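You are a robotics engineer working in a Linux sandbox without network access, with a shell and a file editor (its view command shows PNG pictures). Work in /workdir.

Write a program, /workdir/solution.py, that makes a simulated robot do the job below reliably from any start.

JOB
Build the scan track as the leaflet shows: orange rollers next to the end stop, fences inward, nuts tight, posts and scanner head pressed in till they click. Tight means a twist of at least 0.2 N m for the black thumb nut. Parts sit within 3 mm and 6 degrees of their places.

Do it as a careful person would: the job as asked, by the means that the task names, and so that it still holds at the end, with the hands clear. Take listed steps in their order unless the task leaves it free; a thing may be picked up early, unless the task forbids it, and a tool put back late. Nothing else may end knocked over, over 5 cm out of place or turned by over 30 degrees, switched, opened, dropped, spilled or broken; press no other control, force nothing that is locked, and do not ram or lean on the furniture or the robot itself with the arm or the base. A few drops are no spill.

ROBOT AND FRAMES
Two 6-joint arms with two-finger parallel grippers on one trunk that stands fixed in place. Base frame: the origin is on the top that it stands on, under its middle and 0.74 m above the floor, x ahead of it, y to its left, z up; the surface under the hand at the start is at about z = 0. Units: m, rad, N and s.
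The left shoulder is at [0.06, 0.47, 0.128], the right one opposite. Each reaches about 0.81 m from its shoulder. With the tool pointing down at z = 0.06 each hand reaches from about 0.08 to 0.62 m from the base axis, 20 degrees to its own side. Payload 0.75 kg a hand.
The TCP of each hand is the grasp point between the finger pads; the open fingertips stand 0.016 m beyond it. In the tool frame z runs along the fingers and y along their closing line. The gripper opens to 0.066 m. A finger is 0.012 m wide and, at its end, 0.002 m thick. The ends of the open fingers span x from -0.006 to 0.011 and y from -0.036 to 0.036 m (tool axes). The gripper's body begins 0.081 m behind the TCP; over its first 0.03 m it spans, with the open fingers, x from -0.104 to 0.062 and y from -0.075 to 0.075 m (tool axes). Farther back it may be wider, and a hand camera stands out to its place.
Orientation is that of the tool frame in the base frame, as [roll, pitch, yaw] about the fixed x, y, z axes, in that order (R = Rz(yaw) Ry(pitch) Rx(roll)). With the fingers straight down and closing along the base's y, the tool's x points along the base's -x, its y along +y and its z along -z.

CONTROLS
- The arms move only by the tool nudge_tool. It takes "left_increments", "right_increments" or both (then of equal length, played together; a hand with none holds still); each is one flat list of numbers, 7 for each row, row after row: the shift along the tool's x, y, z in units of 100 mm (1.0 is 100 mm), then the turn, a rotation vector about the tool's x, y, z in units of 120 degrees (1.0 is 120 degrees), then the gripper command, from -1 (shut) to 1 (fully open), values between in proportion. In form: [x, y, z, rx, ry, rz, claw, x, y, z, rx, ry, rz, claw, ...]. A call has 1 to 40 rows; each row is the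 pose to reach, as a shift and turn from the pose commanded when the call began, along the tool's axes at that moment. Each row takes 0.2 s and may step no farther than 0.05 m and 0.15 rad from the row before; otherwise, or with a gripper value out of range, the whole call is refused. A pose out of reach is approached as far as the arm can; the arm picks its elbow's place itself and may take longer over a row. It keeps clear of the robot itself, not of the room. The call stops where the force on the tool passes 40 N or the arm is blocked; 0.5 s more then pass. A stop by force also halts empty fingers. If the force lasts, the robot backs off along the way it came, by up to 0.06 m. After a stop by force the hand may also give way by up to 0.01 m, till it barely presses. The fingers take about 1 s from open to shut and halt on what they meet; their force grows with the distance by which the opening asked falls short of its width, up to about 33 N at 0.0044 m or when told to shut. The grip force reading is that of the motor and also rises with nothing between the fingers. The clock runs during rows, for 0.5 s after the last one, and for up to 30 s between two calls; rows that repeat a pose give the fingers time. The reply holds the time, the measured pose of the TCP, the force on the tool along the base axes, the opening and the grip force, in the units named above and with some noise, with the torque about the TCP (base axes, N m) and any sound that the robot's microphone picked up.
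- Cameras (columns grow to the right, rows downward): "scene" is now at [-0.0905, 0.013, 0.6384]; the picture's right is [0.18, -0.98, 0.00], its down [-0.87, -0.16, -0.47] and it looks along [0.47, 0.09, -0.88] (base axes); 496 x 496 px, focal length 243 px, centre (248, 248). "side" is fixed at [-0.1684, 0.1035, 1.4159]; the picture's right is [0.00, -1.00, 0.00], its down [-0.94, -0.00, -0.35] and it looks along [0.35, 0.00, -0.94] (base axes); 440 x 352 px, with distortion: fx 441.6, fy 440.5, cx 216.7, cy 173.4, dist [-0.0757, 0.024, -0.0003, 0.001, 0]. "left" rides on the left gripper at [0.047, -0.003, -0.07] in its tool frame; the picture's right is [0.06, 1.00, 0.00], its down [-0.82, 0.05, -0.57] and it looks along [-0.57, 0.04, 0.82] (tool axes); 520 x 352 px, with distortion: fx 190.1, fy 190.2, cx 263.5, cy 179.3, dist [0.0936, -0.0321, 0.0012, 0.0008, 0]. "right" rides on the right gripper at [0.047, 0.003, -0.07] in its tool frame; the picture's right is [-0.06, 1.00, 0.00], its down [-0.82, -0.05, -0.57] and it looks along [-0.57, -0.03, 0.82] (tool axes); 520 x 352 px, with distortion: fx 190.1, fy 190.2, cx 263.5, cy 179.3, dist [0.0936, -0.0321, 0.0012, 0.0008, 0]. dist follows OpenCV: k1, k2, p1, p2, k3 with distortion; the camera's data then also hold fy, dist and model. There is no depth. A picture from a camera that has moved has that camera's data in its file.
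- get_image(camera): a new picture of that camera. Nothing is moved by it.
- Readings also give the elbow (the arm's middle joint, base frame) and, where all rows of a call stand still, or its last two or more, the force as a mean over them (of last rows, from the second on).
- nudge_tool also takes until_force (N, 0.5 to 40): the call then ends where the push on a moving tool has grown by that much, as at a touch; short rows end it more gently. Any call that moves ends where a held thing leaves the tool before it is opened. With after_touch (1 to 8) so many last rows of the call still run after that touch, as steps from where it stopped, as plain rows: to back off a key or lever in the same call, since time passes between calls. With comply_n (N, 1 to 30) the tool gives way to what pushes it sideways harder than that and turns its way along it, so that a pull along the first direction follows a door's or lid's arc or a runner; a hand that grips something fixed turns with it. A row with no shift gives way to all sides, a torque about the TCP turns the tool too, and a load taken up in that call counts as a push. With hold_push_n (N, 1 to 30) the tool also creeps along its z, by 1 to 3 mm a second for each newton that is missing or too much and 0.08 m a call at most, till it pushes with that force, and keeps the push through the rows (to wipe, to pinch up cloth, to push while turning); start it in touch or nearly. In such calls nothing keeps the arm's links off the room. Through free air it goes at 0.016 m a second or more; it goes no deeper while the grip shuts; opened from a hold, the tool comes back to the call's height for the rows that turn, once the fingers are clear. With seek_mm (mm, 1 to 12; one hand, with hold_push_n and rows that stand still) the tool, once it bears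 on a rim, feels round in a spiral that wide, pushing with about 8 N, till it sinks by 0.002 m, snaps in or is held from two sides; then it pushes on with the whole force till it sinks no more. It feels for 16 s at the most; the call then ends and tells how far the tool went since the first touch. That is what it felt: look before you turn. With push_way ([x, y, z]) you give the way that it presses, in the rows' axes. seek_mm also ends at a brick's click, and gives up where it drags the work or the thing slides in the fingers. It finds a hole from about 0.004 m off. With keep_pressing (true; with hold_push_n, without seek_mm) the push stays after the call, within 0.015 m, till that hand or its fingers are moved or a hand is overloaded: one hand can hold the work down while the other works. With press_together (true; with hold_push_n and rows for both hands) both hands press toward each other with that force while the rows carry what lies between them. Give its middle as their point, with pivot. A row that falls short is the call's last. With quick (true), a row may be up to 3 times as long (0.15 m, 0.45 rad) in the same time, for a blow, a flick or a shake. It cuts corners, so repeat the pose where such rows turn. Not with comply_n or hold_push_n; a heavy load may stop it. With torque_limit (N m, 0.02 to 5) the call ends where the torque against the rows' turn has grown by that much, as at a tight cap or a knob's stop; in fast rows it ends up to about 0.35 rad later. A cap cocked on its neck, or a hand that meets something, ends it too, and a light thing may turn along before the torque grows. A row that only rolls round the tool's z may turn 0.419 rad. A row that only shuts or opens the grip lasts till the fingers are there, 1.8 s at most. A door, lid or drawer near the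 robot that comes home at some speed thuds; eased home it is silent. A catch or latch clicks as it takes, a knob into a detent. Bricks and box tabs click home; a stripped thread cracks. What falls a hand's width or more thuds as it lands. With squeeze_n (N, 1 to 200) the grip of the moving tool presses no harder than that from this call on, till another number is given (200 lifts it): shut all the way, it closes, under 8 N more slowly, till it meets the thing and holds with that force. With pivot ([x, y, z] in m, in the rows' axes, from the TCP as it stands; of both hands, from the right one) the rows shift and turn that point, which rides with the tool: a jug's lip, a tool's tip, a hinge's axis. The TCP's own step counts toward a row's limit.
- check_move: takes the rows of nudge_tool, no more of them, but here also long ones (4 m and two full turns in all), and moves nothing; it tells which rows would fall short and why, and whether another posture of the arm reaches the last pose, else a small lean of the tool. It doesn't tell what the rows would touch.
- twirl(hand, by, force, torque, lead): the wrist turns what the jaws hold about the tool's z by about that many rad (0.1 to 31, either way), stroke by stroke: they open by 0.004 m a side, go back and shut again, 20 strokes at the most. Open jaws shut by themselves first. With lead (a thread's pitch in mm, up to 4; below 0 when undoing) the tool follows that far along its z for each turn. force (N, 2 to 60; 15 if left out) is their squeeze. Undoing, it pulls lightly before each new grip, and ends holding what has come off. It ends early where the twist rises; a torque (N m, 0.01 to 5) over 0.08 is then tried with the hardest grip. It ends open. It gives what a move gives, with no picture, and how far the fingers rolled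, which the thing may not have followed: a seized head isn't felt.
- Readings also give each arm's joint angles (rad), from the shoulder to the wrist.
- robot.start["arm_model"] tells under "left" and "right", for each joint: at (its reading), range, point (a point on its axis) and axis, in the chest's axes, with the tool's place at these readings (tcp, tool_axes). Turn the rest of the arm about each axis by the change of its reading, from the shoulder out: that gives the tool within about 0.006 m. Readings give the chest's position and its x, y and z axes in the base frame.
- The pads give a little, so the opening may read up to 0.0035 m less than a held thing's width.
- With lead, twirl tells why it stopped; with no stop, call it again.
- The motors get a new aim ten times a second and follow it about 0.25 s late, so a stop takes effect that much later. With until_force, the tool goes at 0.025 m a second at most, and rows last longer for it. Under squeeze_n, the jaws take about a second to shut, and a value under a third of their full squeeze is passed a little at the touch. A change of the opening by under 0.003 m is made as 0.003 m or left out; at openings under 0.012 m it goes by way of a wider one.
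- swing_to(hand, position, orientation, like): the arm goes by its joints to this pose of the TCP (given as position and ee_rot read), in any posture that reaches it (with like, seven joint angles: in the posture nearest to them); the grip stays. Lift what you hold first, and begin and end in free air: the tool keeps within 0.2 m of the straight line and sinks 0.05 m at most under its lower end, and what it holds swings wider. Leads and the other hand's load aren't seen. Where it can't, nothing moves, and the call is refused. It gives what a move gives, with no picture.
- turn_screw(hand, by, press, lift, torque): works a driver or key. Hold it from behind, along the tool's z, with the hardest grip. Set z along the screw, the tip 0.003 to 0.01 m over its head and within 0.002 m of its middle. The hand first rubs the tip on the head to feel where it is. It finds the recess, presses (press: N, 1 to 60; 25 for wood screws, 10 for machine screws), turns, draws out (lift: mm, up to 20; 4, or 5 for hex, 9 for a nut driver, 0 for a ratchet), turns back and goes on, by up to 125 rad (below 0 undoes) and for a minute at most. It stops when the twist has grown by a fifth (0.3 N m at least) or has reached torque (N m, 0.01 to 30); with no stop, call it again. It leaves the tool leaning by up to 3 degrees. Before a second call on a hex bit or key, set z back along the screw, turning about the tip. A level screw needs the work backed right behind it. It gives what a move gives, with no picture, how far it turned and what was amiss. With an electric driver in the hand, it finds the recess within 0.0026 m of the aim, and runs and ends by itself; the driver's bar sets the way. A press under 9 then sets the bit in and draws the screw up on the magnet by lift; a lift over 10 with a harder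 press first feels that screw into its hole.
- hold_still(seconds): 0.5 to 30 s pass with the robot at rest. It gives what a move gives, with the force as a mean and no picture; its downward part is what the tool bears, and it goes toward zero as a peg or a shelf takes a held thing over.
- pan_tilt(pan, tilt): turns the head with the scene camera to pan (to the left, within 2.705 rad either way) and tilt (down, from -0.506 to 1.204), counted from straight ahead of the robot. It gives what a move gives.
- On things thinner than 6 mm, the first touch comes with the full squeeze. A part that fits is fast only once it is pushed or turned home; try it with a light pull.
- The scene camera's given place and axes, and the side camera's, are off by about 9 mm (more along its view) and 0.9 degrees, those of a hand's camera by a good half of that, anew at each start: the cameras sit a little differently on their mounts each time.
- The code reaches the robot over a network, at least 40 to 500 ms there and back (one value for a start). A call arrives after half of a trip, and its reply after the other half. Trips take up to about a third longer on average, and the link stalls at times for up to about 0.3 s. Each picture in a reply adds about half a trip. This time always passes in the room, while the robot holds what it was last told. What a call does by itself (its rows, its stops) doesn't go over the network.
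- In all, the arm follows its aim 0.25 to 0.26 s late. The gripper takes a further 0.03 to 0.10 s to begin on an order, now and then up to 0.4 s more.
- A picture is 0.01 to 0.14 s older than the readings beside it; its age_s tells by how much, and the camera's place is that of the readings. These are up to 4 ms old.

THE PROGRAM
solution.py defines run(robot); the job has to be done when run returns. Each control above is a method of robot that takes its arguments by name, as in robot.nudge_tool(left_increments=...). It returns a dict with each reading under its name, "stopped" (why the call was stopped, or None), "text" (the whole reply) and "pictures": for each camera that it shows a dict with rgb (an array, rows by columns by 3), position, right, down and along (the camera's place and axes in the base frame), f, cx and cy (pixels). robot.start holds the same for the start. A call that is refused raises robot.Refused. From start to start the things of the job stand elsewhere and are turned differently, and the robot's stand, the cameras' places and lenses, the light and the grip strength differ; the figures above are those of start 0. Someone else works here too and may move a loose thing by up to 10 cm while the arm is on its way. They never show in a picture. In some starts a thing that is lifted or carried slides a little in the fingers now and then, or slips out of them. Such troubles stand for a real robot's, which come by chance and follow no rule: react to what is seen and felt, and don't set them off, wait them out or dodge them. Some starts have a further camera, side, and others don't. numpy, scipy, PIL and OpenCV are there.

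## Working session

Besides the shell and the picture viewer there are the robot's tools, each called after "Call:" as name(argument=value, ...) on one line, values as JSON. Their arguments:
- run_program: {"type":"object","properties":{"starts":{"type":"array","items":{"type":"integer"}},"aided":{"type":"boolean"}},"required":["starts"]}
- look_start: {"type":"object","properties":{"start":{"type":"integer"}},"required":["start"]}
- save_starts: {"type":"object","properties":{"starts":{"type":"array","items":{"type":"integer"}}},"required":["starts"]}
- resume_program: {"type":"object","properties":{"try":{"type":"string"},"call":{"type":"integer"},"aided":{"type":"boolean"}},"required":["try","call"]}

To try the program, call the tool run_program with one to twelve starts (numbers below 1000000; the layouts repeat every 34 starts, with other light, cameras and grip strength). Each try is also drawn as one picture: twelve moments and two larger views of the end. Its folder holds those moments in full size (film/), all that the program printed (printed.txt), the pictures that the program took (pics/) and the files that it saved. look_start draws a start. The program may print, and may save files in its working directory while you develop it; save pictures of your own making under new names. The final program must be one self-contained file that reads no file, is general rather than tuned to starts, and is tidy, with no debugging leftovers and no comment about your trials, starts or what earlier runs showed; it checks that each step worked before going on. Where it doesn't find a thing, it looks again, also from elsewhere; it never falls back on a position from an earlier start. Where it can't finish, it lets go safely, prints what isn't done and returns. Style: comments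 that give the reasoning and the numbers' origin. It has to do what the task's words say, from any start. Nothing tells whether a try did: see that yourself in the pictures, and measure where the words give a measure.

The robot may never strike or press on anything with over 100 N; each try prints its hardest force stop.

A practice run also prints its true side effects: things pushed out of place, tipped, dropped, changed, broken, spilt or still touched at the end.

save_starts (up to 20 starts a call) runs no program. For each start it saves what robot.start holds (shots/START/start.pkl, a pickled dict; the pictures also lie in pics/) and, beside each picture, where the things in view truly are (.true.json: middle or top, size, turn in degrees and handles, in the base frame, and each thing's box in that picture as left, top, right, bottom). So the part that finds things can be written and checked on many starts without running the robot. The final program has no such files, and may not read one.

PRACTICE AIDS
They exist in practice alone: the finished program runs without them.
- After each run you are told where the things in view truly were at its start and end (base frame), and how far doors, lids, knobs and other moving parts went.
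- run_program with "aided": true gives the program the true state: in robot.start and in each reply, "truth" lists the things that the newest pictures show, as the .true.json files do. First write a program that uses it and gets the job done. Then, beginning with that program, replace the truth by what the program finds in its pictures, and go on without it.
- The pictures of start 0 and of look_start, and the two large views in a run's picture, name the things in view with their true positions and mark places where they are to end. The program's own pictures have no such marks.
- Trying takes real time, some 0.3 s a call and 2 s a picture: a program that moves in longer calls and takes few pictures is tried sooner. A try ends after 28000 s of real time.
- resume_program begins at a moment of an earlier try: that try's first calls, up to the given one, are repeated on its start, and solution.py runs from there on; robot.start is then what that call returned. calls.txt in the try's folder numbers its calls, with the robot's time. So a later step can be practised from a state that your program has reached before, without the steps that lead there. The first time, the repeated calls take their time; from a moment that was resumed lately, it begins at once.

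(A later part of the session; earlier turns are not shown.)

```bash
cd /workdir && cat src/00_geometry.py src/20_vision.py
```

```text
"""Builds the scan track in the leaflet's order.

The arms' readings are some degrees off, while the parts have about a millimetre of play. So both
arms are first calibrated on pictures of the track frame. Each part is then found by its colour,
measured by fitting its edges in a close picture, measured again in the fingers, lowered into its
seat in small felt steps, and checked in one more picture.

Lengths are in mm and angles in rad; a pose is a 4x4 matrix, or a stack of them.
"""
import copy
import itertools
import re

import cv2
import numpy as np
from scipy.optimize import least_squares
from scipy.spatial import ConvexHull
from scipy.spatial.transform import Rotation

X, Y, Z = 0, 1, 2
DEG = np.pi / 180
UP = np.array([0.0, 0.0, 1.0])


class Trouble(Exception):
    """A step that did not work out."""


# ---------------------------------------------------------------------------------- geometry

def turn(axis, angle):
    angle = np.asarray(angle, float)
    pose = np.tile(np.eye(4), angle.shape + (1, 1))
    i, j = (axis + 1) % 3, (axis + 2) % 3
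    pose[..., i, i] = pose[..., j, j] = np.cos(angle)
    pose[..., j, i] = np.sin(angle)
    pose[..., i, j] = -np.sin(angle)
    return pose


def shift(x=0.0, y=0.0, z=0.0):
    x, y, z = np.broadcast_arrays(x, y, z)
    pose = np.tile(np.eye(4), x.shape + (1, 1))
    pose[..., :3, 3] = np.stack([x, y, z], -1)
    return pose


def invert(pose):
    return np.linalg.inv(pose)


def apply(pose, points):
    return points @ np.swapaxes(pose[..., :3, :3], -1, -2) + pose[..., None, :3, 3]


def from_step(step):
    """The pose of a step: a shift and a rotation vector, six numbers."""
    step = np.asarray(step, float)
    pose = shift(step[..., 0], step[..., 1], step[..., 2])
    pose[..., :3, :3] = Rotation.from_rotvec(step[..., 3:]).as_matrix()
    return pose


def step_between(start, end):
    """The step from one pose to another, along the axes of the first."""
    pose = invert(start) @ end
    return np.concatenate([pose[..., :3, 3], Rotation.from_matrix(pose[..., :3, :3]).as_rotvec()], -1)


def norm(vectors):
    return np.linalg.norm(vectors, axis=-1)


def apart(first, second):
    return norm(first[..., :3, 3] - second[..., :3, 3])


def raised(pose, height):
    return shift(z=height) @ pose


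def doubt(pose, side, height, yaw, tilt):
    """Covariance of a step from the pose, given deviations about the room's axes (mm, degrees)."""
    axes = np.kron(np.eye(2), pose[:3, :3].T)
    return axes @ np.diag(np.square([side, side, height, tilt * DEG, tilt * DEG, yaw * DEG])) @ axes.T


def lattice(*axes):
    return np.array(list(itertools.product(*axes)), float)


def spread(low, high, pitch):
    """Evenly spaced values from low to high, no more than about a pitch apart."""
    count = int(round((high - low) / pitch)) + 1
    return np.linspace(low, high, count) if count > 1 else np.array([(low + high) / 2])


# The tool with its fingers down, closing along y; the hand's camera is on the tool's +x side.
DOWN = turn(Y, np.pi)


# ------------------------------------------------------------------------------------ vision

# Hue (degrees), its tolerance, and the least and most saturation of each colour, in the plane of
# log(red / green) and log(blue / green) with the grey table as zero. Measured on the parts.
HUES = {"blue": (152, 25, 0.25, 2.0), "orange": (-52, 14, 0.75, 3.0), "red": (-5, 20, 0.5, 3.0),
        "yellow": (-81, 12, 0.7, 4.0), "wood": (-53, 22, 0.2, 0.75), "green": (-138, 30, 0.3, 3.0)}
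UNDECIDED = 0.3         # the score of what a picture does not show; a clear edge scores about 0.6, none 0.1


def ramp(values, low, high):
    return np.clip((values - low) / (high - low), 0, 1)


class Picture:
    """A picture with its camera's true pose, the table's grey in it, and a mask of what the robot hides."""

    def __init__(self, data, pose, grey=None):
        self.rgb = np.asarray(data["rgb"])[..., :3]
        self.size = np.array(self.rgb.shape[1::-1])
        self.pose, self.grey = pose, grey
        self.focus = np.array([data["f"], data.get("fy", data["f"])])
        self.centre = np.array([data["cx"], data["cy"]])
        self.lens = np.array(data.get("dist", np.zeros(5)), float)
        self.hidden = np.zeros(self.rgb.shape[:2], bool)
        # The square root evens out the grain, so that edges on dark parts count as well.
        self.smooth = cv2.GaussianBlur(np.sqrt(255 * self.rgb.astype(np.float32)), (0, 0), 0.7)
        self.maps = {}

    def pixels(self, local):
        """Where points given in the camera's frame show (OpenCV's lens model)."""
        depth = np.maximum(local[..., 2], 1.0)
        x, y = local[..., 0] / depth, local[..., 1] / depth
        square = np.minimum(x * x + y * y, 3.0)
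        k1, k2, p1, p2 = self.lens[:4]
        gain = 1 + k1 * square + k2 * square * square
        return np.stack([x * gain + 2 * p1 * x * y + p2 * (square + 2 * x * x),
                         y * gain + 2 * p2 * x * y + p1 * (square + 2 * y * y)], -1) * self.focus + self.centre

    def project(self, pose, points):
        return self.pixels(apply(invert(self.pose) @ pose, points))

    def on_level(self, pixels, height):
        """The points at a height that show at these pixels."""
        rays = np.c_[(pixels - self.centre) / self.focus, np.ones(len(pixels))] * 100
        for _ in range(8):
            rays[:, :2] += (pixels - self.pixels(rays)) / self.focus * 90
        rays = rays @ self.pose[:3, :3].T
        return self.pose[:3, 3] + rays * ((height - self.pose[2, 3]) / np.minimum(rays[:, 2], -1e-6))[:, None]

    def index(self, pixels):
        """Rows and columns of pixels, and which of them are in view."""
        whole = np.rint(np.clip(pixels, -9, 9999)).astype(np.int32)
        seen = ((whole > 2) & (whole < self.size - 3)).all(-1)
        whole[~seen] = 0
        return whole[..., 1], whole[..., 0], seen & ~self.hidden[whole[..., 1], whole[..., 0]]

    def hide(self, pose, solids, margin):
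        """Mask the convex hull of each set of points."""
        mask = np.zeros(self.hidden.shape, np.uint8)
        for points in solids:
            outline = np.clip(self.project(pose, points), -3000, 3000).astype(np.int32)
            cv2.fillConvexPoly(mask, cv2.convexHull(outline), 1)
        self.hidden |= cv2.dilate(mask, cv2.getStructuringElement(cv2.MORPH_ELLIPSE, (2 * margin + 1,) * 2)) > 0

    def table_grey(self):
        """The table's colour: it is the commonest bright, unsaturated one in front of the robot."""
        rows, columns, seen = self.index(self.project(np.eye(4), lattice(range(50, 550, 10), range(-400, 400, 10), [0])))
        if seen.sum() < 200:
            rows, columns, seen = *np.nonzero(~self.hidden), slice(None)
        colours = self.rgb[rows[seen], columns[seen]] + 4.0
        colours = colours[np.ptp(np.log(colours), axis=1) < 0.45]
        return np.median(colours[colours.sum(1) >= np.median(colours.sum(1))], 0)

    def colour(self, name):
        """How well each pixel has a colour, from 0 to 1."""
        if name not in self.maps:
            logs = np.log((cv2.GaussianBlur(self.rgb.astype(np.float32), (0, 0), 0.5) + 4) / self.grey)
            red, blue, light = logs[..., 0] - logs[..., 1], logs[..., 2] - logs[..., 1], logs.mean(2)
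            saturation = np.hypot(red, blue)
            plain = ramp(saturation, 0.3, 0.18)
            if name in HUES:
                hue, tolerance, least, most = HUES[name]
                off = np.abs((np.arctan2(blue, red) / DEG - hue + 180) % 360 - 180)
                match = (ramp(off, 1.4 * tolerance, 0.7 * tolerance) * ramp(saturation, 0.7 * least, 1.2 * least)
                         * ramp(saturation, 1.2 * most, 0.8 * most))
            else:
                # Light varies over the table, so brightness is taken against the neighbourhood's.
                around = cv2.medianBlur(np.clip(128 + 60 * light, 0, 255).astype(np.uint8), 41)
                light = light - np.maximum((around - 128.0) / 60, -0.35)
                rough = cv2.blur(norm(np.stack(np.gradient(cv2.GaussianBlur(light, (0, 0), 0.8)), -1)), (3, 3))
                match = plain * {"black": ramp(light, -0.45, -0.8), "white": ramp(light, -0.05, 0.2),
                                 "steel": ramp(rough, 0.015, 0.05) * ramp(light, -1.2, -0.8),
                                 "table": ramp(light, -0.5, -0.35) * ramp(rough, 0.06, 0.04)}[name]
            self.maps[name] = match.astype(np.float32)
        return self.maps[name]

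    def edge_map(self, reach):
        """For eight directions, how clearly an edge across that direction runs within some pixels."""
        if reach not in self.maps:
            across = cv2.Sobel(self.smooth, cv2.CV_32F, 1, 0) / 8
            down = cv2.Sobel(self.smooth, cv2.CV_32F, 0, 1) / 8
            xx, xy, yy = (across * across).sum(2), (across * down).sum(2), (down * down).sum(2)
            strength, direction = (xx + yy) / (xx + yy + 36), 0.5 * np.arctan2(2 * xy, xx - yy)
            disc = cv2.getStructuringElement(cv2.MORPH_ELLIPSE, (2 * reach - 1,) * 2)
            self.maps[reach] = np.array([
                cv2.GaussianBlur(cv2.dilate(strength * np.cos(direction - np.float32(k * np.pi / 8)) ** 8, disc),
                                 (0, 0), 0.7 * reach) for k in range(8)])
        return self.maps[reach]

    def edges_along(self, pixels, normals, reach):
        """Offsets and clarity of the four strongest edges on a short line through each pixel."""
        offsets = np.arange(-reach - 1, reach + 1.01, 0.5)
        profile = 0
        for beside in (-1, 0, 1):
            line = (pixels + beside * normals[:, ::-1] * [-1, 1])[:, None] + offsets[:, None] * normals[:, None]
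            profile += cv2.remap(self.smooth, line.astype(np.float32), None, cv2.INTER_LINEAR,
                                 borderMode=cv2.BORDER_REPLICATE) / 3
        slope = norm(profile[:, 2:] - profile[:, :-2])
        before, here, after = slope[:, :-2], slope[:, 1:-1], slope[:, 2:]
        peaks = np.where((here > before) & (here >= after) & (here > 2), here / (here + 8), 0)
        places = offsets[2:-2] + 0.25 * (before - after) / np.minimum(before - 2 * here + after, -1e-6)
        best = np.argsort(-peaks, 1)[:, :4]
        return np.take_along_axis(places, best, 1), np.take_along_axis(peaks, best, 1)


class Shape:
    """A rigid thing: edges to look for, convex solids that hide edges, and rounded boxes to keep clear of."""

    def __init__(self):
        self.lines, self.rings, self.rods, self.solids, self.blocks = [], [], [], [], []

    def line(self, *corners):
        corners = np.array(corners, float)
        self.lines += list(zip(corners[:-1], corners[1:]))

    def ring(self, centre, radius, axis=Z):
        self.rings.append((np.array(centre, float), radius, axis))

    def solid(self, corners):
        self.solids.append(np.unique(np.round(ConvexHull(corners).equations, 5), axis=0))

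    def block(self, low, high, radius=0.0):
        low, high = np.minimum(low, high), np.maximum(low, high)
        self.blocks.append(((low + high) / 2, np.maximum((high - low) / 2 - radius, 0), radius))

    def box(self, low, high, radius=0.0):
        """Rounded edges show only in the outline, as rods do."""
        corners = lattice(*zip(np.add(low, radius), np.subtract(high, radius)))
        edges = [(a, b) for a, b in itertools.combinations(corners, 2) if (a != b).sum() == 1]
        if radius:
            self.rods += [(a, radius, norm(b - a), (b - a) / norm(b - a)) for a, b in edges]
            ways = np.delete(lattice(*[(-1, 0, 1)] * 3), 13, 0)
            corners = (corners[:, None] + radius * ways / norm(ways)[:, None]).reshape(-1, 3)
        else:
            self.lines += edges
        self.solid(corners)
        self.block(low, high, radius)

    def rod(self, start, radius, length, axis=Z, rims=(0, 1)):
        start, (along, u, v) = np.array(start, float), np.roll(np.eye(3), -axis, 0)
        self.rods.append((start, radius, length, along))
        for end in rims:
            self.ring(start + end * length * along, radius, axis)
        rim = start + radius * 0.99 * np.array([np.cos(a) * u + np.sin(a) * v for a in np.arange(16) * np.pi / 8])
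        self.solid(np.r_[rim, rim + length * along])
        self.block(start - radius * (u + v), start + radius * (u + v) + length * along, min(radius, length / 2))

    def edge_points(self, eye, pitch):
        """Points on the edges and on the rods' outlines as seen from the eye, with their directions."""
        lines, points, directions = list(self.lines), [], []
        for start, radius, length, along in self.rods:
            toward = eye - start - along * (along @ (eye - start))
            near = min(radius / max(norm(toward), 1e-6), 0.999)
            toward /= max(norm(toward), 1e-6)
            for side in (1, -1):
                foot = start + radius * (near * toward + side * np.sqrt(1 - near ** 2) * np.cross(along, toward))
                lines.append((foot, foot + length * along))
        for start, end in lines:
            count = max(1, int(norm(end - start) / pitch))
            points.append(np.linspace(start, end, count + 2)[1:-1])
            directions.append(np.tile((end - start) / norm(end - start), (count, 1)))
        for centre, radius, axis in self.rings:
            _, u, v = np.roll(np.eye(3), -axis, 0)
            angles = np.linspace(0, 2 * np.pi, max(8, int(8 * radius / pitch)), endpoint=False)[:, None]
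            points.append(centre + radius * (np.cos(angles) * u + np.sin(angles) * v))
            directions.append(np.cos(angles) * v - np.sin(angles) * u)
        return np.concatenate(points), np.concatenate(directions)

    def hides(self, eye, points):
        hidden = np.zeros(len(points), bool)
        for planes in self.solids:
            closing = (points - eye) @ planes[:, :3].T + 1e-9
            crossing = -(planes[:, :3] @ eye + planes[:, 3] + 0.2) / closing
            hidden |= np.where(closing < 0, crossing, 0).max(1) < np.minimum(np.where(closing > 0, crossing, 1).min(1), 1)
        return hidden


class Outline:
    """The edge points of a shape that a picture should show, given the other things that may hide them."""

    def __init__(self, picture, shape, pose, others=()):
        eye = (invert(pose) @ picture.pose)[:3, 3]
        points, directions = shape.edge_points(eye, max(1.2, 2.5 * norm(eye) / picture.focus[0]))
        local = apply(invert(picture.pose) @ pose, points)
        pixels = picture.pixels(local)
        tangents = picture.project(pose, points + 0.1 * directions) - pixels
        end_on = norm(tangents) * local[:, 2] < 0.03 * picture.focus[0]
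        keep = np.flatnonzero(picture.index(pixels)[2] & (local[:, 2] > 20) & ~end_on)
        keep = keep[~shape.hides(eye, points[keep])]
        for other, place in others:
            keep = keep[~other.hides((invert(place) @ picture.pose)[:3, 3], apply(invert(place) @ pose, points[keep]))]
        self.points, self.pixels = points[keep], pixels[keep]
        self.normals = tangents[keep, ::-1] * [-1, 1] / norm(tangents[keep])[:, None]
        # A long part's few end points tell as much about its place as all its long edges do. So each
        # point has a share in each of the shape's axes, by how squarely it lies across that axis.
        # Two points' worth is held back, for an axis that the picture shows nothing of.
        across = (self.slopes(picture, pose) * local[keep, 2:] / picture.focus[0]) ** 2
        self.shares = across / (across.sum(0) + 2)

    def slopes(self, picture, pose):
        """How far each point moves across its edge (px) for a millimetre along each of the shape's axes."""
        moved = picture.project(pose, self.points + 0.01 * np.eye(3)[:, None]) - picture.project(pose, self.points)
        return (moved * self.normals).sum(2).T / 0.01


class Fit:
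    """A fitted pose, the information that the edges gave, and how clearly they bear out each of its axes."""

    def __init__(self, pose, support=np.zeros(3), information=np.zeros((6, 6))):
        self.pose, self.support, self.information = pose, support, information
        self.score = support.min()


def fit_edges(picture, shape, pose, prior, covariance, others=()):
    """Pull a shape's edges onto the picture's by robust least squares, held by what was known before."""
    stiffness = np.linalg.inv(covariance)
    for reach, width in ((6, 2.5), (4, 1.4), (3, 0.9)):
        outline = Outline(picture, shape, pose, others)
        if len(outline.points) < 10:
            return Fit(pose)
        places, clarity = picture.edges_along(outline.pixels, outline.normals, reach)
        each = np.arange(len(places))
        for _ in range(4):
            pixels = picture.project(pose, outline.points)
            misses = ((pixels - outline.pixels) * outline.normals).sum(1)[:, None] - places
            weights = clarity / (1 + (misses / width) ** 2) ** 2
            miss, weight = misses[each, weights.argmax(1)], weights.max(1)
            slopes = outline.slopes(picture, pose)
            slopes = np.c_[slopes, np.cross(outline.points, slopes)]
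            # Neighbouring points share their errors, so each counts as good to only 1 px.
            information = slopes.T @ (slopes * weight[:, None])
            pull = slopes.T @ (weight * miss) + stiffness @ step_between(prior, pose)
            pose = pose @ from_step(-np.linalg.solve(information + stiffness, pull))
    return Fit(pose, UNDECIDED + (weight - UNDECIDED) @ outline.shares, information)


def scatter(covariance, count):
    return np.random.default_rng(count).multivariate_normal(np.zeros(6), covariance, count, method="eigh")


def colour_score(picture, kind, poses, without=None):
    """How well poses put a thing's coloured points on their colours, and its surroundings off them."""
    total = 0
    for colour, weight, points in kind.patches:
        if colour != without:
            rows, columns, seen = picture.index(picture.project(poses, points))
            total += weight * np.where(seen, picture.colour(colour)[rows, columns], UNDECIDED).mean(-1)
    return total


def measure(picture, kind, prior, covariance, others=(), slide=0):
    """The best pose near a prior one: a random search that narrows down, then edge fits of its winners.

    If its long edges fit but its ends do not, it is also tried up to slide mm along them.
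    """
    outline = Outline(picture, kind.shape, prior, others)
    if len(outline.points) < 10:
        return Fit(prior)
    some = np.searchsorted(np.cumsum(outline.shares.sum(1)), outline.shares.sum() * np.arange(0.5, 200) / 200)
    points = outline.points[some]
    directions = np.rint(np.arctan2(*outline.normals[some].T[::-1]) * 8 / np.pi).astype(int) % 8
    blur = norm(picture.project(prior @ from_step(scatter(covariance, 40)), points) - outline.pixels[some]).mean()
    steps = scatter(covariance, int(np.clip(300 * blur, 400, 8000)))
    for reach, narrowing in ((4, 0.25), (4, 0.15), (2, 0.08), (1, 0))[(0 if blur > 6 else 2):]:
        poses = prior @ from_step(steps)
        rows, columns, seen = picture.index(picture.project(poses, points))
        score = np.where(seen, picture.edge_map(reach)[directions, rows, columns], 0.2).mean(1)
        score += 0.3 * colour_score(picture, kind, poses, without="steel")      # from near, steel only mirrors
        score -= 0.003 * (steps @ np.linalg.inv(covariance) * steps).sum(1)
        winners = steps[np.argsort(-score)[:30]]
        steps = np.repeat(winners, 25, 0) + narrowing * scatter(covariance, 750)
    starts = [prior] + list(prior @ from_step(winners[[0, 1, 10]]))

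    def merit(fit):
        return fit.support.mean() + 0.3 * colour_score(picture, kind, fit.pose, without="steel")

    best = max((fit_edges(picture, kind.shape, pose, prior, covariance, others) for pose in starts), key=merit)
    if slide and best.support.max() > max(0.25, 1.4 * best.score):
        slid = best.pose @ from_step(np.outer(np.arange(-slide, slide + 1, 5), np.eye(6)[best.support[:Z].argmin()]))
        other = max((fit_edges(picture, kind.shape, pose, pose, covariance, others) for pose in slid), key=merit)
        best = other if merit(other) > merit(best) + 0.08 else best
    return best


def detect(picture, kind, count, allowed, others=()):
    """Up to count things of a kind that rest on the table where allowed(points) holds, best first."""
    colour, _, anchors = kind.patches[0]
    pixels = np.argwhere((picture.colour(colour) > 0.5) & ~picture.hidden)[:, ::-1].astype(float)
    random, guesses = np.random.default_rng(0), []
    for rest in kind.rests:
        # Each guess puts some point of that colour on some pixel of that colour.
        chosen = apply(rest, anchors)
        seeds = picture.on_level(pixels, chosen[:, 2].mean())
        seeds = seeds[allowed(seeds)]
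        if len(seeds):
            draws = int(np.clip(40 * len(seeds), 2000, 30000))
            seeds, chosen = seeds[random.integers(len(seeds), size=draws)], chosen[random.integers(len(chosen), size=draws)]
            guesses.append(shift(seeds[:, 0], seeds[:, 1]) @ turn(Z, random.uniform(-1, 1, draws) * kind.most_turned)
                           @ shift(-chosen[:, 0], -chosen[:, 1]) @ rest)
    if not guesses:
        return []
    guesses = np.concatenate(guesses)
    scores = np.concatenate([colour_score(picture, kind, some) for some in np.array_split(guesses, 10)])
    found = []
    for _ in range(count + 4):
        if scores.max() < 0.2:
            break
        pose = guesses[scores.argmax()]
        for side, yaw in ((8, 6), (4, 3), (2, 1)):
            near = pose @ from_step(scatter(doubt(pose, side, 0, yaw, 0), 400))
            pose = near[colour_score(picture, kind, near).argmax()]
        scores[kind.overlap(guesses[scores.argmax()], guesses) | kind.overlap(pose, guesses)] = 0
        # Colour alone does not tell a thing's two ends apart.
        ends = [pose, shift(*pose[:3, 3]) @ turn(Z, np.pi) @ shift(*-pose[:3, 3]) @ pose][:1 + kind.has_ends]
        fit = max((measure(picture, kind, end, doubt(end, 5, 2, 2, 0.7), others, kind.slide) for end in ends),
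                  key=lambda each: each.support.mean())
        fit.score = fit.support.mean() * max(colour_score(picture, kind, fit.pose), 0)
        if fit.score > kind.least_found and allowed(fit.pose[None, :3, 3])[0]:
            found.append(fit)
    kept = []
    for fit in sorted(found, key=lambda f: -f.score):
        if not any(kind.overlap(fit.pose, other.pose) for other in kept):
            kept.append(fit)
    return kept[:count]
```

```bash
cd /workdir && cat src/10_arm.py
```

```text
# -------------------------------------------------------------------------------------- arms

# The chain of the arm model in the start readings: each joint's offset from the last, and its axis.
CHAIN = (((0, 0, 0), Z), ((0, 0, 0), Y), ((59.55, 0, 300), Y), ((0, 0, 300), Z), ((0, 0, 0), Y), ((0, 0, 0), Z))
WRIST_TO_TCP = 199.7
UPPER_ARM, FOREARM = np.hypot(59.55, 300), 300.0
STRAIGHT_ELBOW = np.arctan2(59.55, 300)
# Inside the joints' ranges, and off the two singular postures (straight elbow, straight wrist).
LOWEST_JOINTS = np.array([-2.2, -1.2, STRAIGHT_ELBOW + 0.24, -1.7, 0.3, -2.9])
HIGHEST_JOINTS = np.array([2.2, 1.17, 2.75, 1.7, 2.14, 2.9])
OPEN = 66.0
STIFFNESS = np.array([43, 265, 227, 10, 90, 10])       # N m/rad: each joint's torque against its lag, as measured
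# How far an arm differs from its model, as deviations: joint zeros, the foot's shift and tilt,
# and the camera's seat. They follow from the errors that the robot's description states.
ARM_DOUBT = np.array([3 * DEG] * 6 + [5.0] * 3 + [0.5 * DEG] * 2 + [5.0] * 3 + [0.4 * DEG] * 3)


def link_poses(foot, joints):
    """The pose after each joint, and last that of the tool."""
    poses = [foot]
    for index, (offset, axis) in enumerate(CHAIN):
        poses.append(poses[-1] @ shift(*offset) @ turn(axis, joints[..., index]))
    return poses[1:] + [poses[-1] @ shift(z=WRIST_TO_TCP)]


def solve_joints(foot, tool):
    """The joints for a tool pose, elbow up. Out of reach, the elbow comes out straight."""
    axes = np.tensordot(invert(foot)[:3], tool, (1, -2))       # the tool's axes and place, seen from the foot
    wrist = axes[..., 3] - WRIST_TO_TCP * axes[..., 2]
    waist, out, up = np.arctan2(wrist[1], wrist[0]), np.hypot(wrist[0], wrist[1]), wrist[2]
    bend = np.arccos(np.clip((out ** 2 + up ** 2 - UPPER_ARM ** 2 - FOREARM ** 2) / (2 * UPPER_ARM * FOREARM), -1, 1))
    lean = np.arctan2(out, up) - np.arctan2(FOREARM * np.sin(bend), UPPER_ARM + FOREARM * np.cos(bend))
    # Undo the waist's turn and the forearm's slope; what is left is the wrist's.
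    cos, sin = np.cos(waist)[..., None], np.sin(waist)[..., None]
    ahead, y = cos * axes[0] + sin * axes[1], cos * axes[1] - sin * axes[0]
    cos, sin = np.cos(lean + bend)[..., None], np.sin(lean + bend)[..., None]
    x, z = cos * ahead - sin * axes[2], sin * ahead + cos * axes[2]
    return np.stack([waist, lean - STRAIGHT_ELBOW, bend + STRAIGHT_ELBOW, np.arctan2(y[..., 2], x[..., 2]),
                     np.arccos(np.clip(z[..., 2], -1, 1)), np.arctan2(z[..., 1], -z[..., 0])], -1)


def camera_pose(data):
    left, _, right = np.linalg.svd(np.array([data["right"], data["down"], data["along"]]).T)
    pose = shift(*(1000 * np.array(data["position"])))
    pose[:3, :3] = left @ right
    return pose


class Arm:
    """One arm. "Joints" are always as the motors read them; "tool" and "camera" are true poses."""

    def __init__(self, robot, hand):
        self.robot, self.hand = robot, hand
        self.side = 1 if hand == "left" else -1
        chest = np.array(robot.start["chest position"])
        self.foot = shift(*(1000 * (chest + robot.start["arm_model"][hand]["point"][1])))
        self.error = np.zeros(len(ARM_DOUBT))
        self.clicks = 0                     # how many were heard while this arm moved
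        self.read(robot.start)
        self.mount = invert(self.read_pose) @ camera_pose(robot.start["pictures"][hand])
        self.aim = self.joints.copy()       # the commanded joints, from which rows are counted
        self.aim_known, self.stopped = False, None
        self.opening = OPEN                 # the commanded opening
        # How far the aim must lead each joint to move it backward or forward, against friction
        # and sag. These are first guesses from the stated sag; every fine move refines them.
        self.lead = np.array([[-0.3, -1.3, -1.1, -0.3, -0.2, -0.3], [0.3, -0.2, -0.1, 0.3, 0.2, 0.3]]) * DEG
        # Waist turned outward and hand high: clear of the work, the other arm and the head's view.
        self.parking = np.array([0.3 * self.side, -0.2, 1.75, 0.0, 1.6, 0.0])

    def read(self, reply):
        self.reply = reply
        self.clicks += len(re.findall("heard:.*(snap|click)", reply.get("text", "")))
        self.read_pose = shift(*(1000 * np.array(reply[self.hand + "_position"])))
        self.read_pose[:3, :3] = Rotation.from_euler("xyz", reply[self.hand + "_ee_rot"]).as_matrix()
        self.joints = solve_joints(self.foot, self.read_pose)
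        self.gap = 1000 * reply[self.hand + "_finger_gap"]
        self.force = np.array(reply.get(self.hand + "_mean force", reply[self.hand + "_contact_force"]))
        self.twist = -np.dot(reply[self.hand + "_torque"], self.read_pose[:3, Z])       # N m against a forward roll

    def true_foot(self, error):
        return self.foot @ from_step(np.r_[error[6:11], 0])

    def links(self, joints, error=None):
        error = self.error if error is None else error
        return link_poses(self.true_foot(error), joints + error[:6])

    def tool(self, joints=None):
        return self.links(self.joints if joints is None else joints)[-1]

    @property
    def pose(self):
        return self.tool()

    def camera(self, joints=None, error=None):
        error = self.error if error is None else error
        return self.links(self.joints if joints is None else joints, error)[-1] @ self.mount @ from_step(error[11:])

    def solve(self, tool):
        """The joints that put the tool at a pose, and whether they are allowed."""
        true = solve_joints(self.true_foot(self.error), tool)
        joints = true - self.error[:6]
        allowed = ((joints >= LOWEST_JOINTS) & (joints <= HIGHEST_JOINTS)).all(-1)
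        return joints, allowed & (true[..., 2] > STRAIGHT_ELBOW + 0.1)

    def solve_leaning(self, tool):
        """The joints for the TCP's place, with the tool leant toward the shoulder as far as need be."""
        way = tool[:3, 3] - self.foot[:3, 3]
        pivot = shift(*tool[:3, 3]) @ turn(Z, np.arctan2(way[1], way[0]))
        joints, allowed = self.solve(pivot @ turn(Y, -np.arange(60) * DEG) @ invert(pivot) @ tool)
        return joints[allowed.argmax()] if allowed.any() else None

    def jacobian(self):
        poses = self.links(self.joints)
        axes = np.array([pose[:3, axis] for pose, (_, axis) in zip(poses, CHAIN)])
        levers = poses[-1][:3, 3] - np.array([pose[:3, 3] for pose in poses[:-1]])
        return np.hstack([np.cross(axes, levers), axes]).T

    def play(self, aims, rest=1, pace=1.0, **options):
        """Command the joints through these aims and rest there for some rows; False if it was stopped."""
        rows = []
        for start, end in zip([self.aim] + list(aims), aims):
            for count in itertools.count(1):
                joints = np.linspace(start, end, count + 1)
                tools = link_poses(self.foot, joints)[-1]
                steps = step_between(tools[:-1], tools[1:])
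                # A row may step 50 mm and 0.15 rad.
                if norm(steps[:, :3]).max() < 47 * pace and norm(steps[:, 3:]).max() < 0.145 * pace:
                    break
            rows.extend(joints[1:])
        rows.extend([rows[-1]] * rest)
        for first in range(0, len(rows), 40):
            joints = np.array([self.aim] + rows[first:first + 40])
            tools = link_poses(self.foot, joints)[-1]
            steps = step_between(tools[0], tools[1:]) / np.repeat([100, 120 * DEG], 3)
            increments = np.c_[steps, np.full(len(steps), 2 * self.opening / OPEN - 1)]
            if not self.nudge(increments, joints[-1], **options):
                return False
        return True

    def nudge(self, rows, aim, **options):
        try:
            self.read(self.robot.nudge_tool(**{self.hand + "_increments": rows.ravel().tolist()}, **options))
        except self.robot.Refused as refusal:
            raise Trouble(f"a move of the {self.hand} arm was refused: {refusal}") from None
        self.aim = aim
        self.stopped = self.reply["stopped"] or ("out of reach" if "out of reach" in self.reply["text"] else None)
        if self.stopped:
            self.aim, self.aim_known = self.joints.copy(), False     # the command now lies about where the tool is
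        return not self.stopped

    def roll(self, wrist, step=0.41, **options):
        """Turn only the last joint, to this angle; False if it was stopped. Such a row may turn 0.419 rad."""
        angle = wrist - self.aim[5]
        rows = np.zeros((min(int(abs(angle) / step) + 2, 40), 7))
        rows[:, 5] = np.minimum(np.arange(1, len(rows) + 1) / (len(rows) - 1), 1) * angle / (120 * DEG)
        rows[:, 6] = 2 * self.opening / OPEN - 1
        return self.nudge(rows, np.r_[self.aim[:5], wrist], **options)

    def press(self, newtons):
        """Bear down harder by this much. Each joint winds up by its share, so that the force is upright."""
        return self.play([self.aim - newtons * self.jacobian()[Z] / 1000 / STIFFNESS], rest=2)

    def relax(self):
        self.play([self.joints + self.lead.mean(0)])

    def fix_aim(self):
        """In free air, make the commanded pose known again: only swing_to takes an absolute one."""
        if not self.aim_known:
            aim = np.clip(self.joints + self.lead.mean(0), LOWEST_JOINTS, HIGHEST_JOINTS)
            tool = link_poses(self.foot, aim)[-1]
            like = np.insert(aim * [-self.side, 1, 1, -self.side, 1, -self.side], 2, 0)
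            try:
                self.read(self.robot.swing_to(
                    hand=self.hand, position=(tool[:3, 3] / 1000).tolist(),
                    orientation=Rotation.from_matrix(tool[:3, :3]).as_euler("xyz").tolist(), like=like.tolist()))
            except self.robot.Refused:
                return
            self.aim, self.aim_known = aim, not self.reply["stopped"]

    def sweep(self, path, pace):
        """A coarse move through free air."""
        # Each corner is given twice, or the arm would cut it.
        if not self.play(np.repeat(path, 2, 0) + self.lead.mean(0), 0, pace):
            raise Trouble(f"the {self.hand} arm was stopped on its way: {self.stopped}")

    def glide(self, tool, learn=True, rest=1, **options):
        """A fine, straight move. The aim leads each joint by its friction; False if it was stopped."""
        start = self.tool()
        way = step_between(start, tool)
        count = int(max(norm(way[:3]) / 12, norm(way[3:]) / 0.05)) + 1
        path, _ = self.solve(start @ from_step(np.linspace(0, 1, count + 1)[1:, None] * way))
        if np.abs(path[-1] - self.joints).max() > 1.0 or apart(self.tool(path[-1]), tool) > 3:
            raise Trouble(f"the {self.hand} arm cannot reach on in a straight line")
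        travel = path[-1] - self.joints
        forward, each = (travel > 0).astype(int), np.arange(6)
        moving = np.abs(travel) > 0.06 * DEG      # less than this the motors do not resolve
        lead = np.where(moving, self.lead[forward, each], np.clip(self.aim - self.joints, *self.lead))
        if not self.play(list(path + lead), rest, **options):
            return False
        if learn:
            short = np.clip(np.where(moving, path[-1] - self.joints, 0), -DEG, DEG)
            self.lead[forward, each] += 0.7 * short
            self.lead[1 - forward, each] += 0.3 * short
            self.lead.sort(0)
        return True

    def settle(self, tool, point=(0, 0, 0), within=0.8, tries=4):
        """Glide to a pose until a point that rides on the tool is over its place; gives the miss."""
        point = np.array([point], float)
        for _ in range(tries):
            if not self.glide(tool):
                raise Trouble(f"the {self.hand} hand met something: {self.stopped}")
            miss = (apply(self.tool(), point) - apply(tool, point))[0]
            if norm(miss[:2]) < within and abs(miss[2]) < 2 * within:
                break
        return miss

    def set_fingers(self, opening):
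        self.opening = float(np.clip(opening, 0, OPEN))
        return self.play([self.aim])

    def grips(self, width):
        """Whether the fingers are shut on something of this width. The pads give by up to 3.5 mm."""
        return self.opening == 0 and -4.5 < self.gap - width < 4
```

```bash
cd /workdir && cat src/30_kit.py
```

```text
# ----------------------------------------------------------------------------------- the kit
# All sizes were measured on the parts, by fitting these shapes to calibrated pictures.

SLOTS = -159 + 48 * np.arange(7)        # the rollers' pockets along the frame; +x is the end stop's end
STOP_SLOT, MIDDLE = 169, -15            # the rails and the posts' ears are centred on MIDDLE
WALL_TOP, WALL_LINE, EAR_TOP, EAR_LINE, AXLES = 40, 76, 27.5, 106, 33
STUDS = lattice((MIDDLE - 120, MIDDLE + 120), (-WALL_LINE, WALL_LINE))
TRAY_PLACES, TRAY_AXLES, STAND_PLACES = 46 * np.arange(-3, 4), 24, (-62, 0, 62)
RAIL_BASE, POST_SHOULDER, BEAM_SOCKET, HEAD_TOP, STAND_TOP = 5, 114, 16, 28.5, 19.5
FINGERTIP, NUT_GRASP = 16, 20           # beyond the TCP; and the TCP over a nut's foot, which keeps the tips clear
HALF_TURNS = turn(Z, [0, np.pi])
ALL_ROUND = turn(Z, np.arange(24) * 15 * DEG)
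ROLLER_SEATS = shift(SLOTS, 0, AXLES) @ turn(Z, np.pi / 2)


class Kind:
    """What all things of one kind share."""

    has_ends = False            # whether a half turn makes a difference
    rests = [np.eye(4)]         # how it can lie on the table
    alike = np.eye(4)[None]     # turns that leave it the same
    most_turned = np.pi         # how far it may be turned from the base's axes
    easy_tilt = 20 * DEG        # a tilt of the tool that does little harm at its seat
    off_middle = 0.0            # how far toward the camera's side it is best held, so that one end shows
    skews = []                  # turns (degrees about its axes) that the closing fingers may give it
    shelves = None, []          # a kind of carrier, and places on it to set the part down at
    table_cost = 0.0            # what it costs to set it down on the table, if that will do
    probes = np.zeros((1, 3))   # points that tell whether it sits in its seat
    wrist = (0.0, 2.0)          # the wrist's angle at the seat: best within the second number of the first
    pressed, proud = None, 0.0  # how it is pressed home, if it is, and how high it may stand till then
    slide = 0                   # how far along its length a guess by colour may be off
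    least_found = 0.12          # scores below which it counts as not found, or not measured
    least_fit = 0.25

    def __init__(self, name, **traits):
        self.name, self.shape, self.patches = name, Shape(), []
        vars(self).update(traits)

    def paint(self, colour, weight, *axes):
        """Points that show a colour, or with a negative weight, points around it that do not."""
        self.patches.append((colour, weight, lattice(*axes) if len(axes) == 3 else axes[0]))

    def overlap(self, pose, others):
        """Whether the origins of other poses lie within this one's outline, seen from above."""
        corners = np.array([middle + side * (half + radius + 5) for middle, half, radius in self.shape.blocks for side in (1, -1)])
        offset = (others[..., :3, 3] - pose[:3, 3]) * [1, 1, 0] @ pose[:3, :3]
        return ((offset > corners.min(0)) & (offset < corners.max(0))).all(-1)


def circle(radius, height, count=12):
    angles = np.arange(count) * 2 * np.pi / count
    return np.c_[radius * np.cos(angles), radius * np.sin(angles), np.full(count, height)]


def grasps(places, tilts, depth=0.0, yaw=0.0):
    """Tool poses in a part's frame: over each place, tilted about the closing line, held off by depth."""
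    return np.array([shift(*place) @ turn(Z, yaw) @ turn(Y, tilt * DEG) @ DOWN @ shift(z=-depth)
                     for place in places for tilt in tilts])


def pressing(name, height, width, spare):
    """A push with the fingers' ends on a face at this height; tilted, they bear on it with one edge."""
    tilts = np.arange(-30, 31, 5)
    kind = Kind(name, alike=ALL_ROUND, width=width, spare=spare)
    kind.grasps = shift(z=height) @ turn(Y, tilts * DEG) @ DOWN @ shift(np.interp(tilts, (-10, 10), (-8, 1)), 0, -FINGERTIP)
    return kind


def make_frame():
    kind = Kind("frame", has_ends=True, rests=[shift(z=5)], least_found=0.2, least_fit=0.3)      # on 5 mm feet
    shape, top = kind.shape, WALL_TOP
    for x in (-185, 185):
        shape.line((x, -64, 1.5), (x, 64, 1.5))
        shape.line((x, -88, 0), (x, 88, 0))
    shape.block((-185, -88, 0), (185, 88, 2))
    for side in (1, -1):
        inner, line, outer = 64 * side, WALL_LINE * side, 88 * side
        shape.solid(lattice((-185, 185), (line, outer), (0, top)))
        shape.block((-185, inner, 0), (185, outer, top))
        shape.line((-185, outer, 0), (-185, outer, top), (185, outer, top), (185, outer, 0), (-185, outer, 0))
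        for x in (-185, 185):
            shape.line((x, outer, top), (x, inner, top), (x, inner, 1.5))
        last, last_lip = -185, -185
        for x, half, bottom in [(x, 4.4, 29) for x in SLOTS] + [(STOP_SLOT, 3.5, 3)]:
            lip = half + 2      # each pocket's mouth has a 2 mm chamfer
            tooth = ((last, 0), (last, top - 2), (last_lip, top), (x - lip, top), (x - half, top - 2), (x - half, 0))
            shape.solid([(u, y, z) for y in (inner, line) for u, z in tooth])
            shape.solid(lattice((x - half, x + half), (inner, line), (0, bottom)))
            shape.line((last_lip, inner, top), (x - lip, inner, top), (x - lip, line, top), (x + lip, line, top), (x + lip, inner, top))
            shape.line((x - half, line, top - 2), (x - half, inner, top - 2), (x - half, inner, bottom),
                       (x + half, inner, bottom), (x + half, inner, top - 2), (x + half, line, top - 2))
            last, last_lip = x + half, x + lip
        shape.solid(lattice((last_lip, 185), (inner, line), (0, top)))
        shape.line((last_lip, inner, top), (185, inner, top))
        shape.box((MIDDLE - 16, outer, 0), (MIDDLE + 16, 122 * side, EAR_TOP))
        shape.ring((MIDDLE, EAR_LINE * side, EAR_TOP), 5)
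    for x, y in STUDS:
        shape.rod((x, y, top), 3, 14.5)
    kind.paint("blue", 1, spread(-175, 175, 35), (-80, -40, 0, 40, 80), [2])
    kind.paint("blue", -0.5, (-205, 205), spread(-60, 60, 30), [0])
    return kind


def make_roller(colour):
    """Its axis is x."""
    kind = Kind(colour + " roller", rests=[shift(z=14)], width=28, spare=9, first_touch=11)
    kind.shape.rod((-60.5, 0, 0), 14, 121, X)
    kind.shape.rod((-74.5, 0, 0), 3.8, 149, X)
    kind.paint(colour, 1, spread(-54, 54, 12), (-7, 0, 7), [0])
    if colour != "orange":
        kind.paint("orange", -1, spread(-54, 54, 12), [0], [0])
    kind.alike = (HALF_TURNS[:, None] @ turn(X, np.arange(-40, 41, 5) * DEG)).reshape(-1, 4, 4)
    kind.grasps = grasps(lattice((-25, -12, 0, 15, 28), [0], [0]), range(-30, 31, 5), depth=6)
    kind.off_middle, kind.probes = 15, lattice((-70, 70), [0], [0])
    kind.shelves, kind.table_cost = ("frame", ROLLER_SEATS), 15.0       # on the table it might roll away
    return kind


def make_stop():
    kind = Kind("end stop", alike=HALF_TURNS, width=20, spare=14, first_touch=38, slide=40)
    kind.shape.box((-10, -62, 0), (10, 62, 66), radius=2.2)
    for side in (1, -1):
        kind.shape.box((-3.2, 62 * side, 2.5), (3.2, 74.5 * side, 36.5))
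    kind.paint("red", 1, (-7, 7), spread(-56, 56, 16), spread(6, 62, 14))
    kind.grasps = grasps(lattice([0], (-35, -15, 0, 15, 35), [56]), range(-40, 41, 5), yaw=np.pi / 2)
    kind.off_middle, kind.probes = 15, lattice([0], (-68, 68), [38])
    kind.skews = [(0, roll, yaw) for roll in (-10, 0, 10) for yaw in range(-45, 46, 15)]
    return kind


def make_rail():
    """Its length is x; the fence stands on the +y edge and is what the fingers hold."""
    kind = Kind("rail", has_ends=True, width=6, spare=16, first_touch=15, slide=60)
    shape = kind.shape
    shape.box((-165, -12, 0), (165, 12, RAIL_BASE))
    for x in (-120, 120):
        shape.ring((x, 0, RAIL_BASE), 4.5)
    fence = ((-85, RAIL_BASE), (-70, 30), (70, 30), (85, RAIL_BASE))
    for y in (6, 12):
        shape.line(*[(x, y, z) for x, z in fence])
    shape.solid([(x, y, z) for x, z in fence for y in (6, 12)])
    shape.block((-80, 6, 0), (80, 12, 30))
    kind.paint("yellow", 0.6, spread(-158, 158, 20), (-7, 7), [3])
    kind.paint("yellow", 0.4, spread(-65, 65, 13), [9], (15, 26))
    one_way = grasps(lattice((-55, -35, -15, 15, 35, 55), [9], [26]), range(-35, 36, 5))
    kind.grasps = np.r_[one_way, one_way @ turn(Z, np.pi)]
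    kind.off_middle, kind.probes = 35, lattice((-120, 120), [0], [0])
    kind.skews = [(roll, 0, 0) for roll in range(-20, 21, 5)]
    on_rollers = shift(MIDDLE - 8, [-20, 0, 20], AXLES + 14)[:, None] @ HALF_TURNS
    kind.shelves = "frame", on_rollers.reshape(-1, 4, 4)
    return kind


def make_nut():
    kind = Kind("nut", alike=ALL_ROUND, easy_tilt=1.1 * DEG, width=25.5, spare=12, first_touch=9.5)
    kind.wrist = (-2.3, 0.3)                # wound back, so that the first stroke is a long one
    kind.shape.rod((0, 0, 3), 12.7, 10)     # twelve-sided; its hub lies hidden below
    kind.shape.block((-6, -6, 0), (6, 6, 3))
    kind.shape.ring((0, 0, 13), 4.1)
    kind.paint("black", 1, np.r_[circle(8, 11), circle(8, 5)])
    kind.paint("black", -1, circle(26, 6))
    kind.grasps = grasps([(0, 0, NUT_GRASP)], (-30, -20, -10, -4, 0, 4, 10, 20, 30))
    return kind


def make_post():
    """Its origin is where it bears on the stand or the ear; a peg lies below, the beam's pin on top."""
    kind = Kind("post", alike=ALL_ROUND, table_cost=None, width=16, spare=18, first_touch=16, least_fit=0.2)
    kind.shape.rod((0, 0, 0), 8, POST_SHOULDER)
    kind.shape.rod((0, 0, POST_SHOULDER), 5, 14.5, rims=())
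    kind.shape.ring((0, 0, POST_SHOULDER + 16), 3.75)       # the pin's end is chamfered
    kind.shape.rod((0, 0, -14), 4.8, 14, rims=(0,))
    kind.paint("steel", 1, [0], [0], spread(5, 110, 8))
    kind.grasps = grasps([(0, 0, 85)], range(-60, 61, 5))
    kind.probes, kind.rests = lattice([0], [0], (0, 60)), [shift(z=15.3)]
    kind.shelves, kind.proud = ("stand", shift(0, STAND_PLACES[::2], STAND_TOP)), 2.5
    # The smooth post slides through the fingers at about 20 N. Shut on the pin, they bear on its shoulder.
    kind.pressed = pressing("post", POST_SHOULDER + 2, width=9.6, spare=16)
    return kind


def make_beam():
    kind = Kind("beam", alike=HALF_TURNS, width=32, spare=14, first_touch=16, slide=40)
    kind.shape.box((-122, -16, 0), (122, 16, 10.5))
    kind.shape.rod((0, 0, 10.5), 15.5, BEAM_SOCKET - 10.5)
    kind.shape.ring((0, 0, BEAM_SOCKET), 10)
    for x in (-EAR_LINE, EAR_LINE):
        kind.shape.ring((x, 0, 10.5), 6.2)
    kind.paint("black", 1, np.r_[spread(-116, -24, 13), spread(24, 116, 13)], (-10, 10), [6])
    kind.paint("black", -1, spread(-130, 130, 26), (-30, 30), [5])
    kind.grasps = grasps(lattice(range(-60, 61, 20), [0], [18]), range(-40, 41, 5))
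    kind.probes = lattice((-EAR_LINE, EAR_LINE), [0], [0])
    return kind


def make_head():
    """Its origin is where it bears on the stand or the socket; its spigot lies below."""
    kind = Kind("scanner head", alike=ALL_ROUND, table_cost=None, width=42, spare=14, first_touch=16.5)
    kind.shape.rod((0, 0, 0), 21, HEAD_TOP - 1, rims=(0,))
    kind.shape.rod((0, 0, HEAD_TOP - 1), 20, 1, rims=(1,))
    kind.shape.rod((0, 0, HEAD_TOP), 7.8, 2, rims=(1,))
    kind.shape.rod((0, 0, -14), 9, 14, rims=(0,))
    kind.paint("green", 0.5, circle(3, 30, 6))
    kind.paint("white", 0.5, circle(15, 27))
    kind.grasps = grasps([(0, 0, 14)], range(-55, 56, 5), depth=5)
    kind.rests = [shift(z=17)]
    kind.shelves, kind.proud = ("stand", [shift(z=STAND_TOP)]), 6.5
    kind.pressed = pressing("scanner head", HEAD_TOP + 2, width=0, spare=26)       # open, to either side of its lamp
    return kind


def make_tray(filled):
    """The rollers' tray; its length is x. It is looked for with its rollers in it."""
    kind = Kind("tray")
    for side in (1, -1):
        kind.shape.box((-152, 64 * side, 0), (152, 74 * side, 27))
    kind.shape.box((-152, -64, 0), (152, 64, 4))
    for x in TRAY_PLACES if filled else ():
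        kind.shape.rod((x, -60.5, TRAY_AXLES), 14, 121, Y)
    kind.paint("wood", 0.7, spread(-146, 146, 15), (-70, 70), [22])
    kind.paint("wood", 0.3, (-148, 148), (-70, 70), (8, 22))
    kind.paint("wood", -0.4, (-166, 166), (-70, 70), [14])
    kind.paint("table", -0.6, spread(-140, 140, 23), (-50, 0, 50), [15])
    return kind


def make_stand(filled):
    """The stand of the posts and the scanner head; its length is y. It is looked for with them in it."""
    kind = Kind("stand")
    kind.shape.box((-22, -80, 0), (22, 80, STAND_TOP))
    for y in STAND_PLACES[::2]:
        kind.shape.ring((0, y, STAND_TOP), 6)
    kind.paint("wood", 0.7, (-17, 17), (-74, -48, -36, 36, 48, 74), [12])
    kind.paint("wood", -0.7, (-55, 55), spread(-80, 80, 40), [10])
    if filled:
        kind.shape.rod((0, 0, STAND_TOP), 21, HEAD_TOP)
        kind.shape.ring((0, 0, STAND_TOP + HEAD_TOP + 2), 7.8)
        for y in STAND_PLACES[::2]:
            kind.shape.rod((0, y, STAND_TOP), 8, POST_SHOULDER, rims=())
        kind.paint("green", 0.3, circle(3, STAND_TOP + 30, 6))
    return kind


def make_leaflet():
    """An A3 sheet that leans back by 30 degrees; z runs up the sheet and +x into its prop."""
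    kind = Kind("leaflet", rests=[turn(Y, 30.5 * DEG)], most_turned=0.7, least_found=0.1)
    kind.shape.line((0, -210, 0), (0, -210, 297), (0, 210, 297), (0, 210, 0), (0, -210, 0))
    for z in (95, 181, 266):
        kind.shape.line((0, -202, z), (0, 202, z))
    for y in (-101, 0, 101):
        kind.shape.line((0, y, 95), (0, y, 266))
    kind.shape.block((0, -210, 0), (100, 210, 297))
    # The frame as drawn in the first step, bare paper around it, and the red end in three later views.
    kind.paint("blue", 0.5, np.array([(0, y, 216 + 0.25 * (y - 150) + z) for y in range(120, 181, 15) for z in (-8, 8)]))
    kind.paint("blue", -0.5, [0], (120, 150, 180), (176, 280))
    kind.paint("red", 0.5, np.array([(0, -185, 218), (0, -187, 226), (0, -16, 34), (0, -8, 26), (0, -170, 35), (0, -170, 55)]))
    return kind


FRAME, STEEL, ORANGE, STOP = make_frame(), make_roller("steel"), make_roller("orange"), make_stop()
RAIL, NUT, POST, BEAM, HEAD = make_rail(), make_nut(), make_post(), make_beam(), make_head()
TRAY, FULL_TRAY, STAND, FULL_STAND = make_tray(False), make_tray(True), make_stand(False), make_stand(True)
LEAFLET = make_leaflet()

# The leaflet's steps in its order: each kind, what carries it, and its seats there. A rail's fence faces inward.
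STEPS = ((STEEL, FRAME, ROLLER_SEATS[:5]), (ORANGE, FRAME, ROLLER_SEATS[5:]), (STOP, FRAME, [shift(STOP_SLOT, 0, 2)]),
         (RAIL, FRAME, shift(MIDDLE, [-WALL_LINE, WALL_LINE], WALL_TOP) @ HALF_TURNS),
         (NUT, FRAME, shift(*STUDS.T, WALL_TOP + RAIL_BASE)), (POST, FRAME, shift(MIDDLE, [-EAR_LINE, EAR_LINE], EAR_TOP)),
         (BEAM, FRAME, [shift(MIDDLE, 0, EAR_TOP + POST_SHOULDER) @ turn(Z, np.pi / 2)]),
         (HEAD, BEAM, [shift(z=BEAM_SOCKET)]))

# A finger's cross-sections, from pictures at several openings: z, x from and to, and thickness.
FINGER = np.array([(FINGERTIP, -2, 9.5, 2), (-12, -9, 15, 12), (-40, -17, 21.5, 23), (-48, -20, 28, 25),
                   (-61, -23, 26, 25), (-68, -23, 22, 25)])


def finger_solids(gap):
    return [np.array([(x, side * (gap / 2 + y), z) for z, low, high, thickness in pair
                      for x in (low, high) for y in (max(0, -0.07 * z), thickness)])
            for side in (1, -1) for pair in zip(FINGER[:-1], FINGER[1:])]
```

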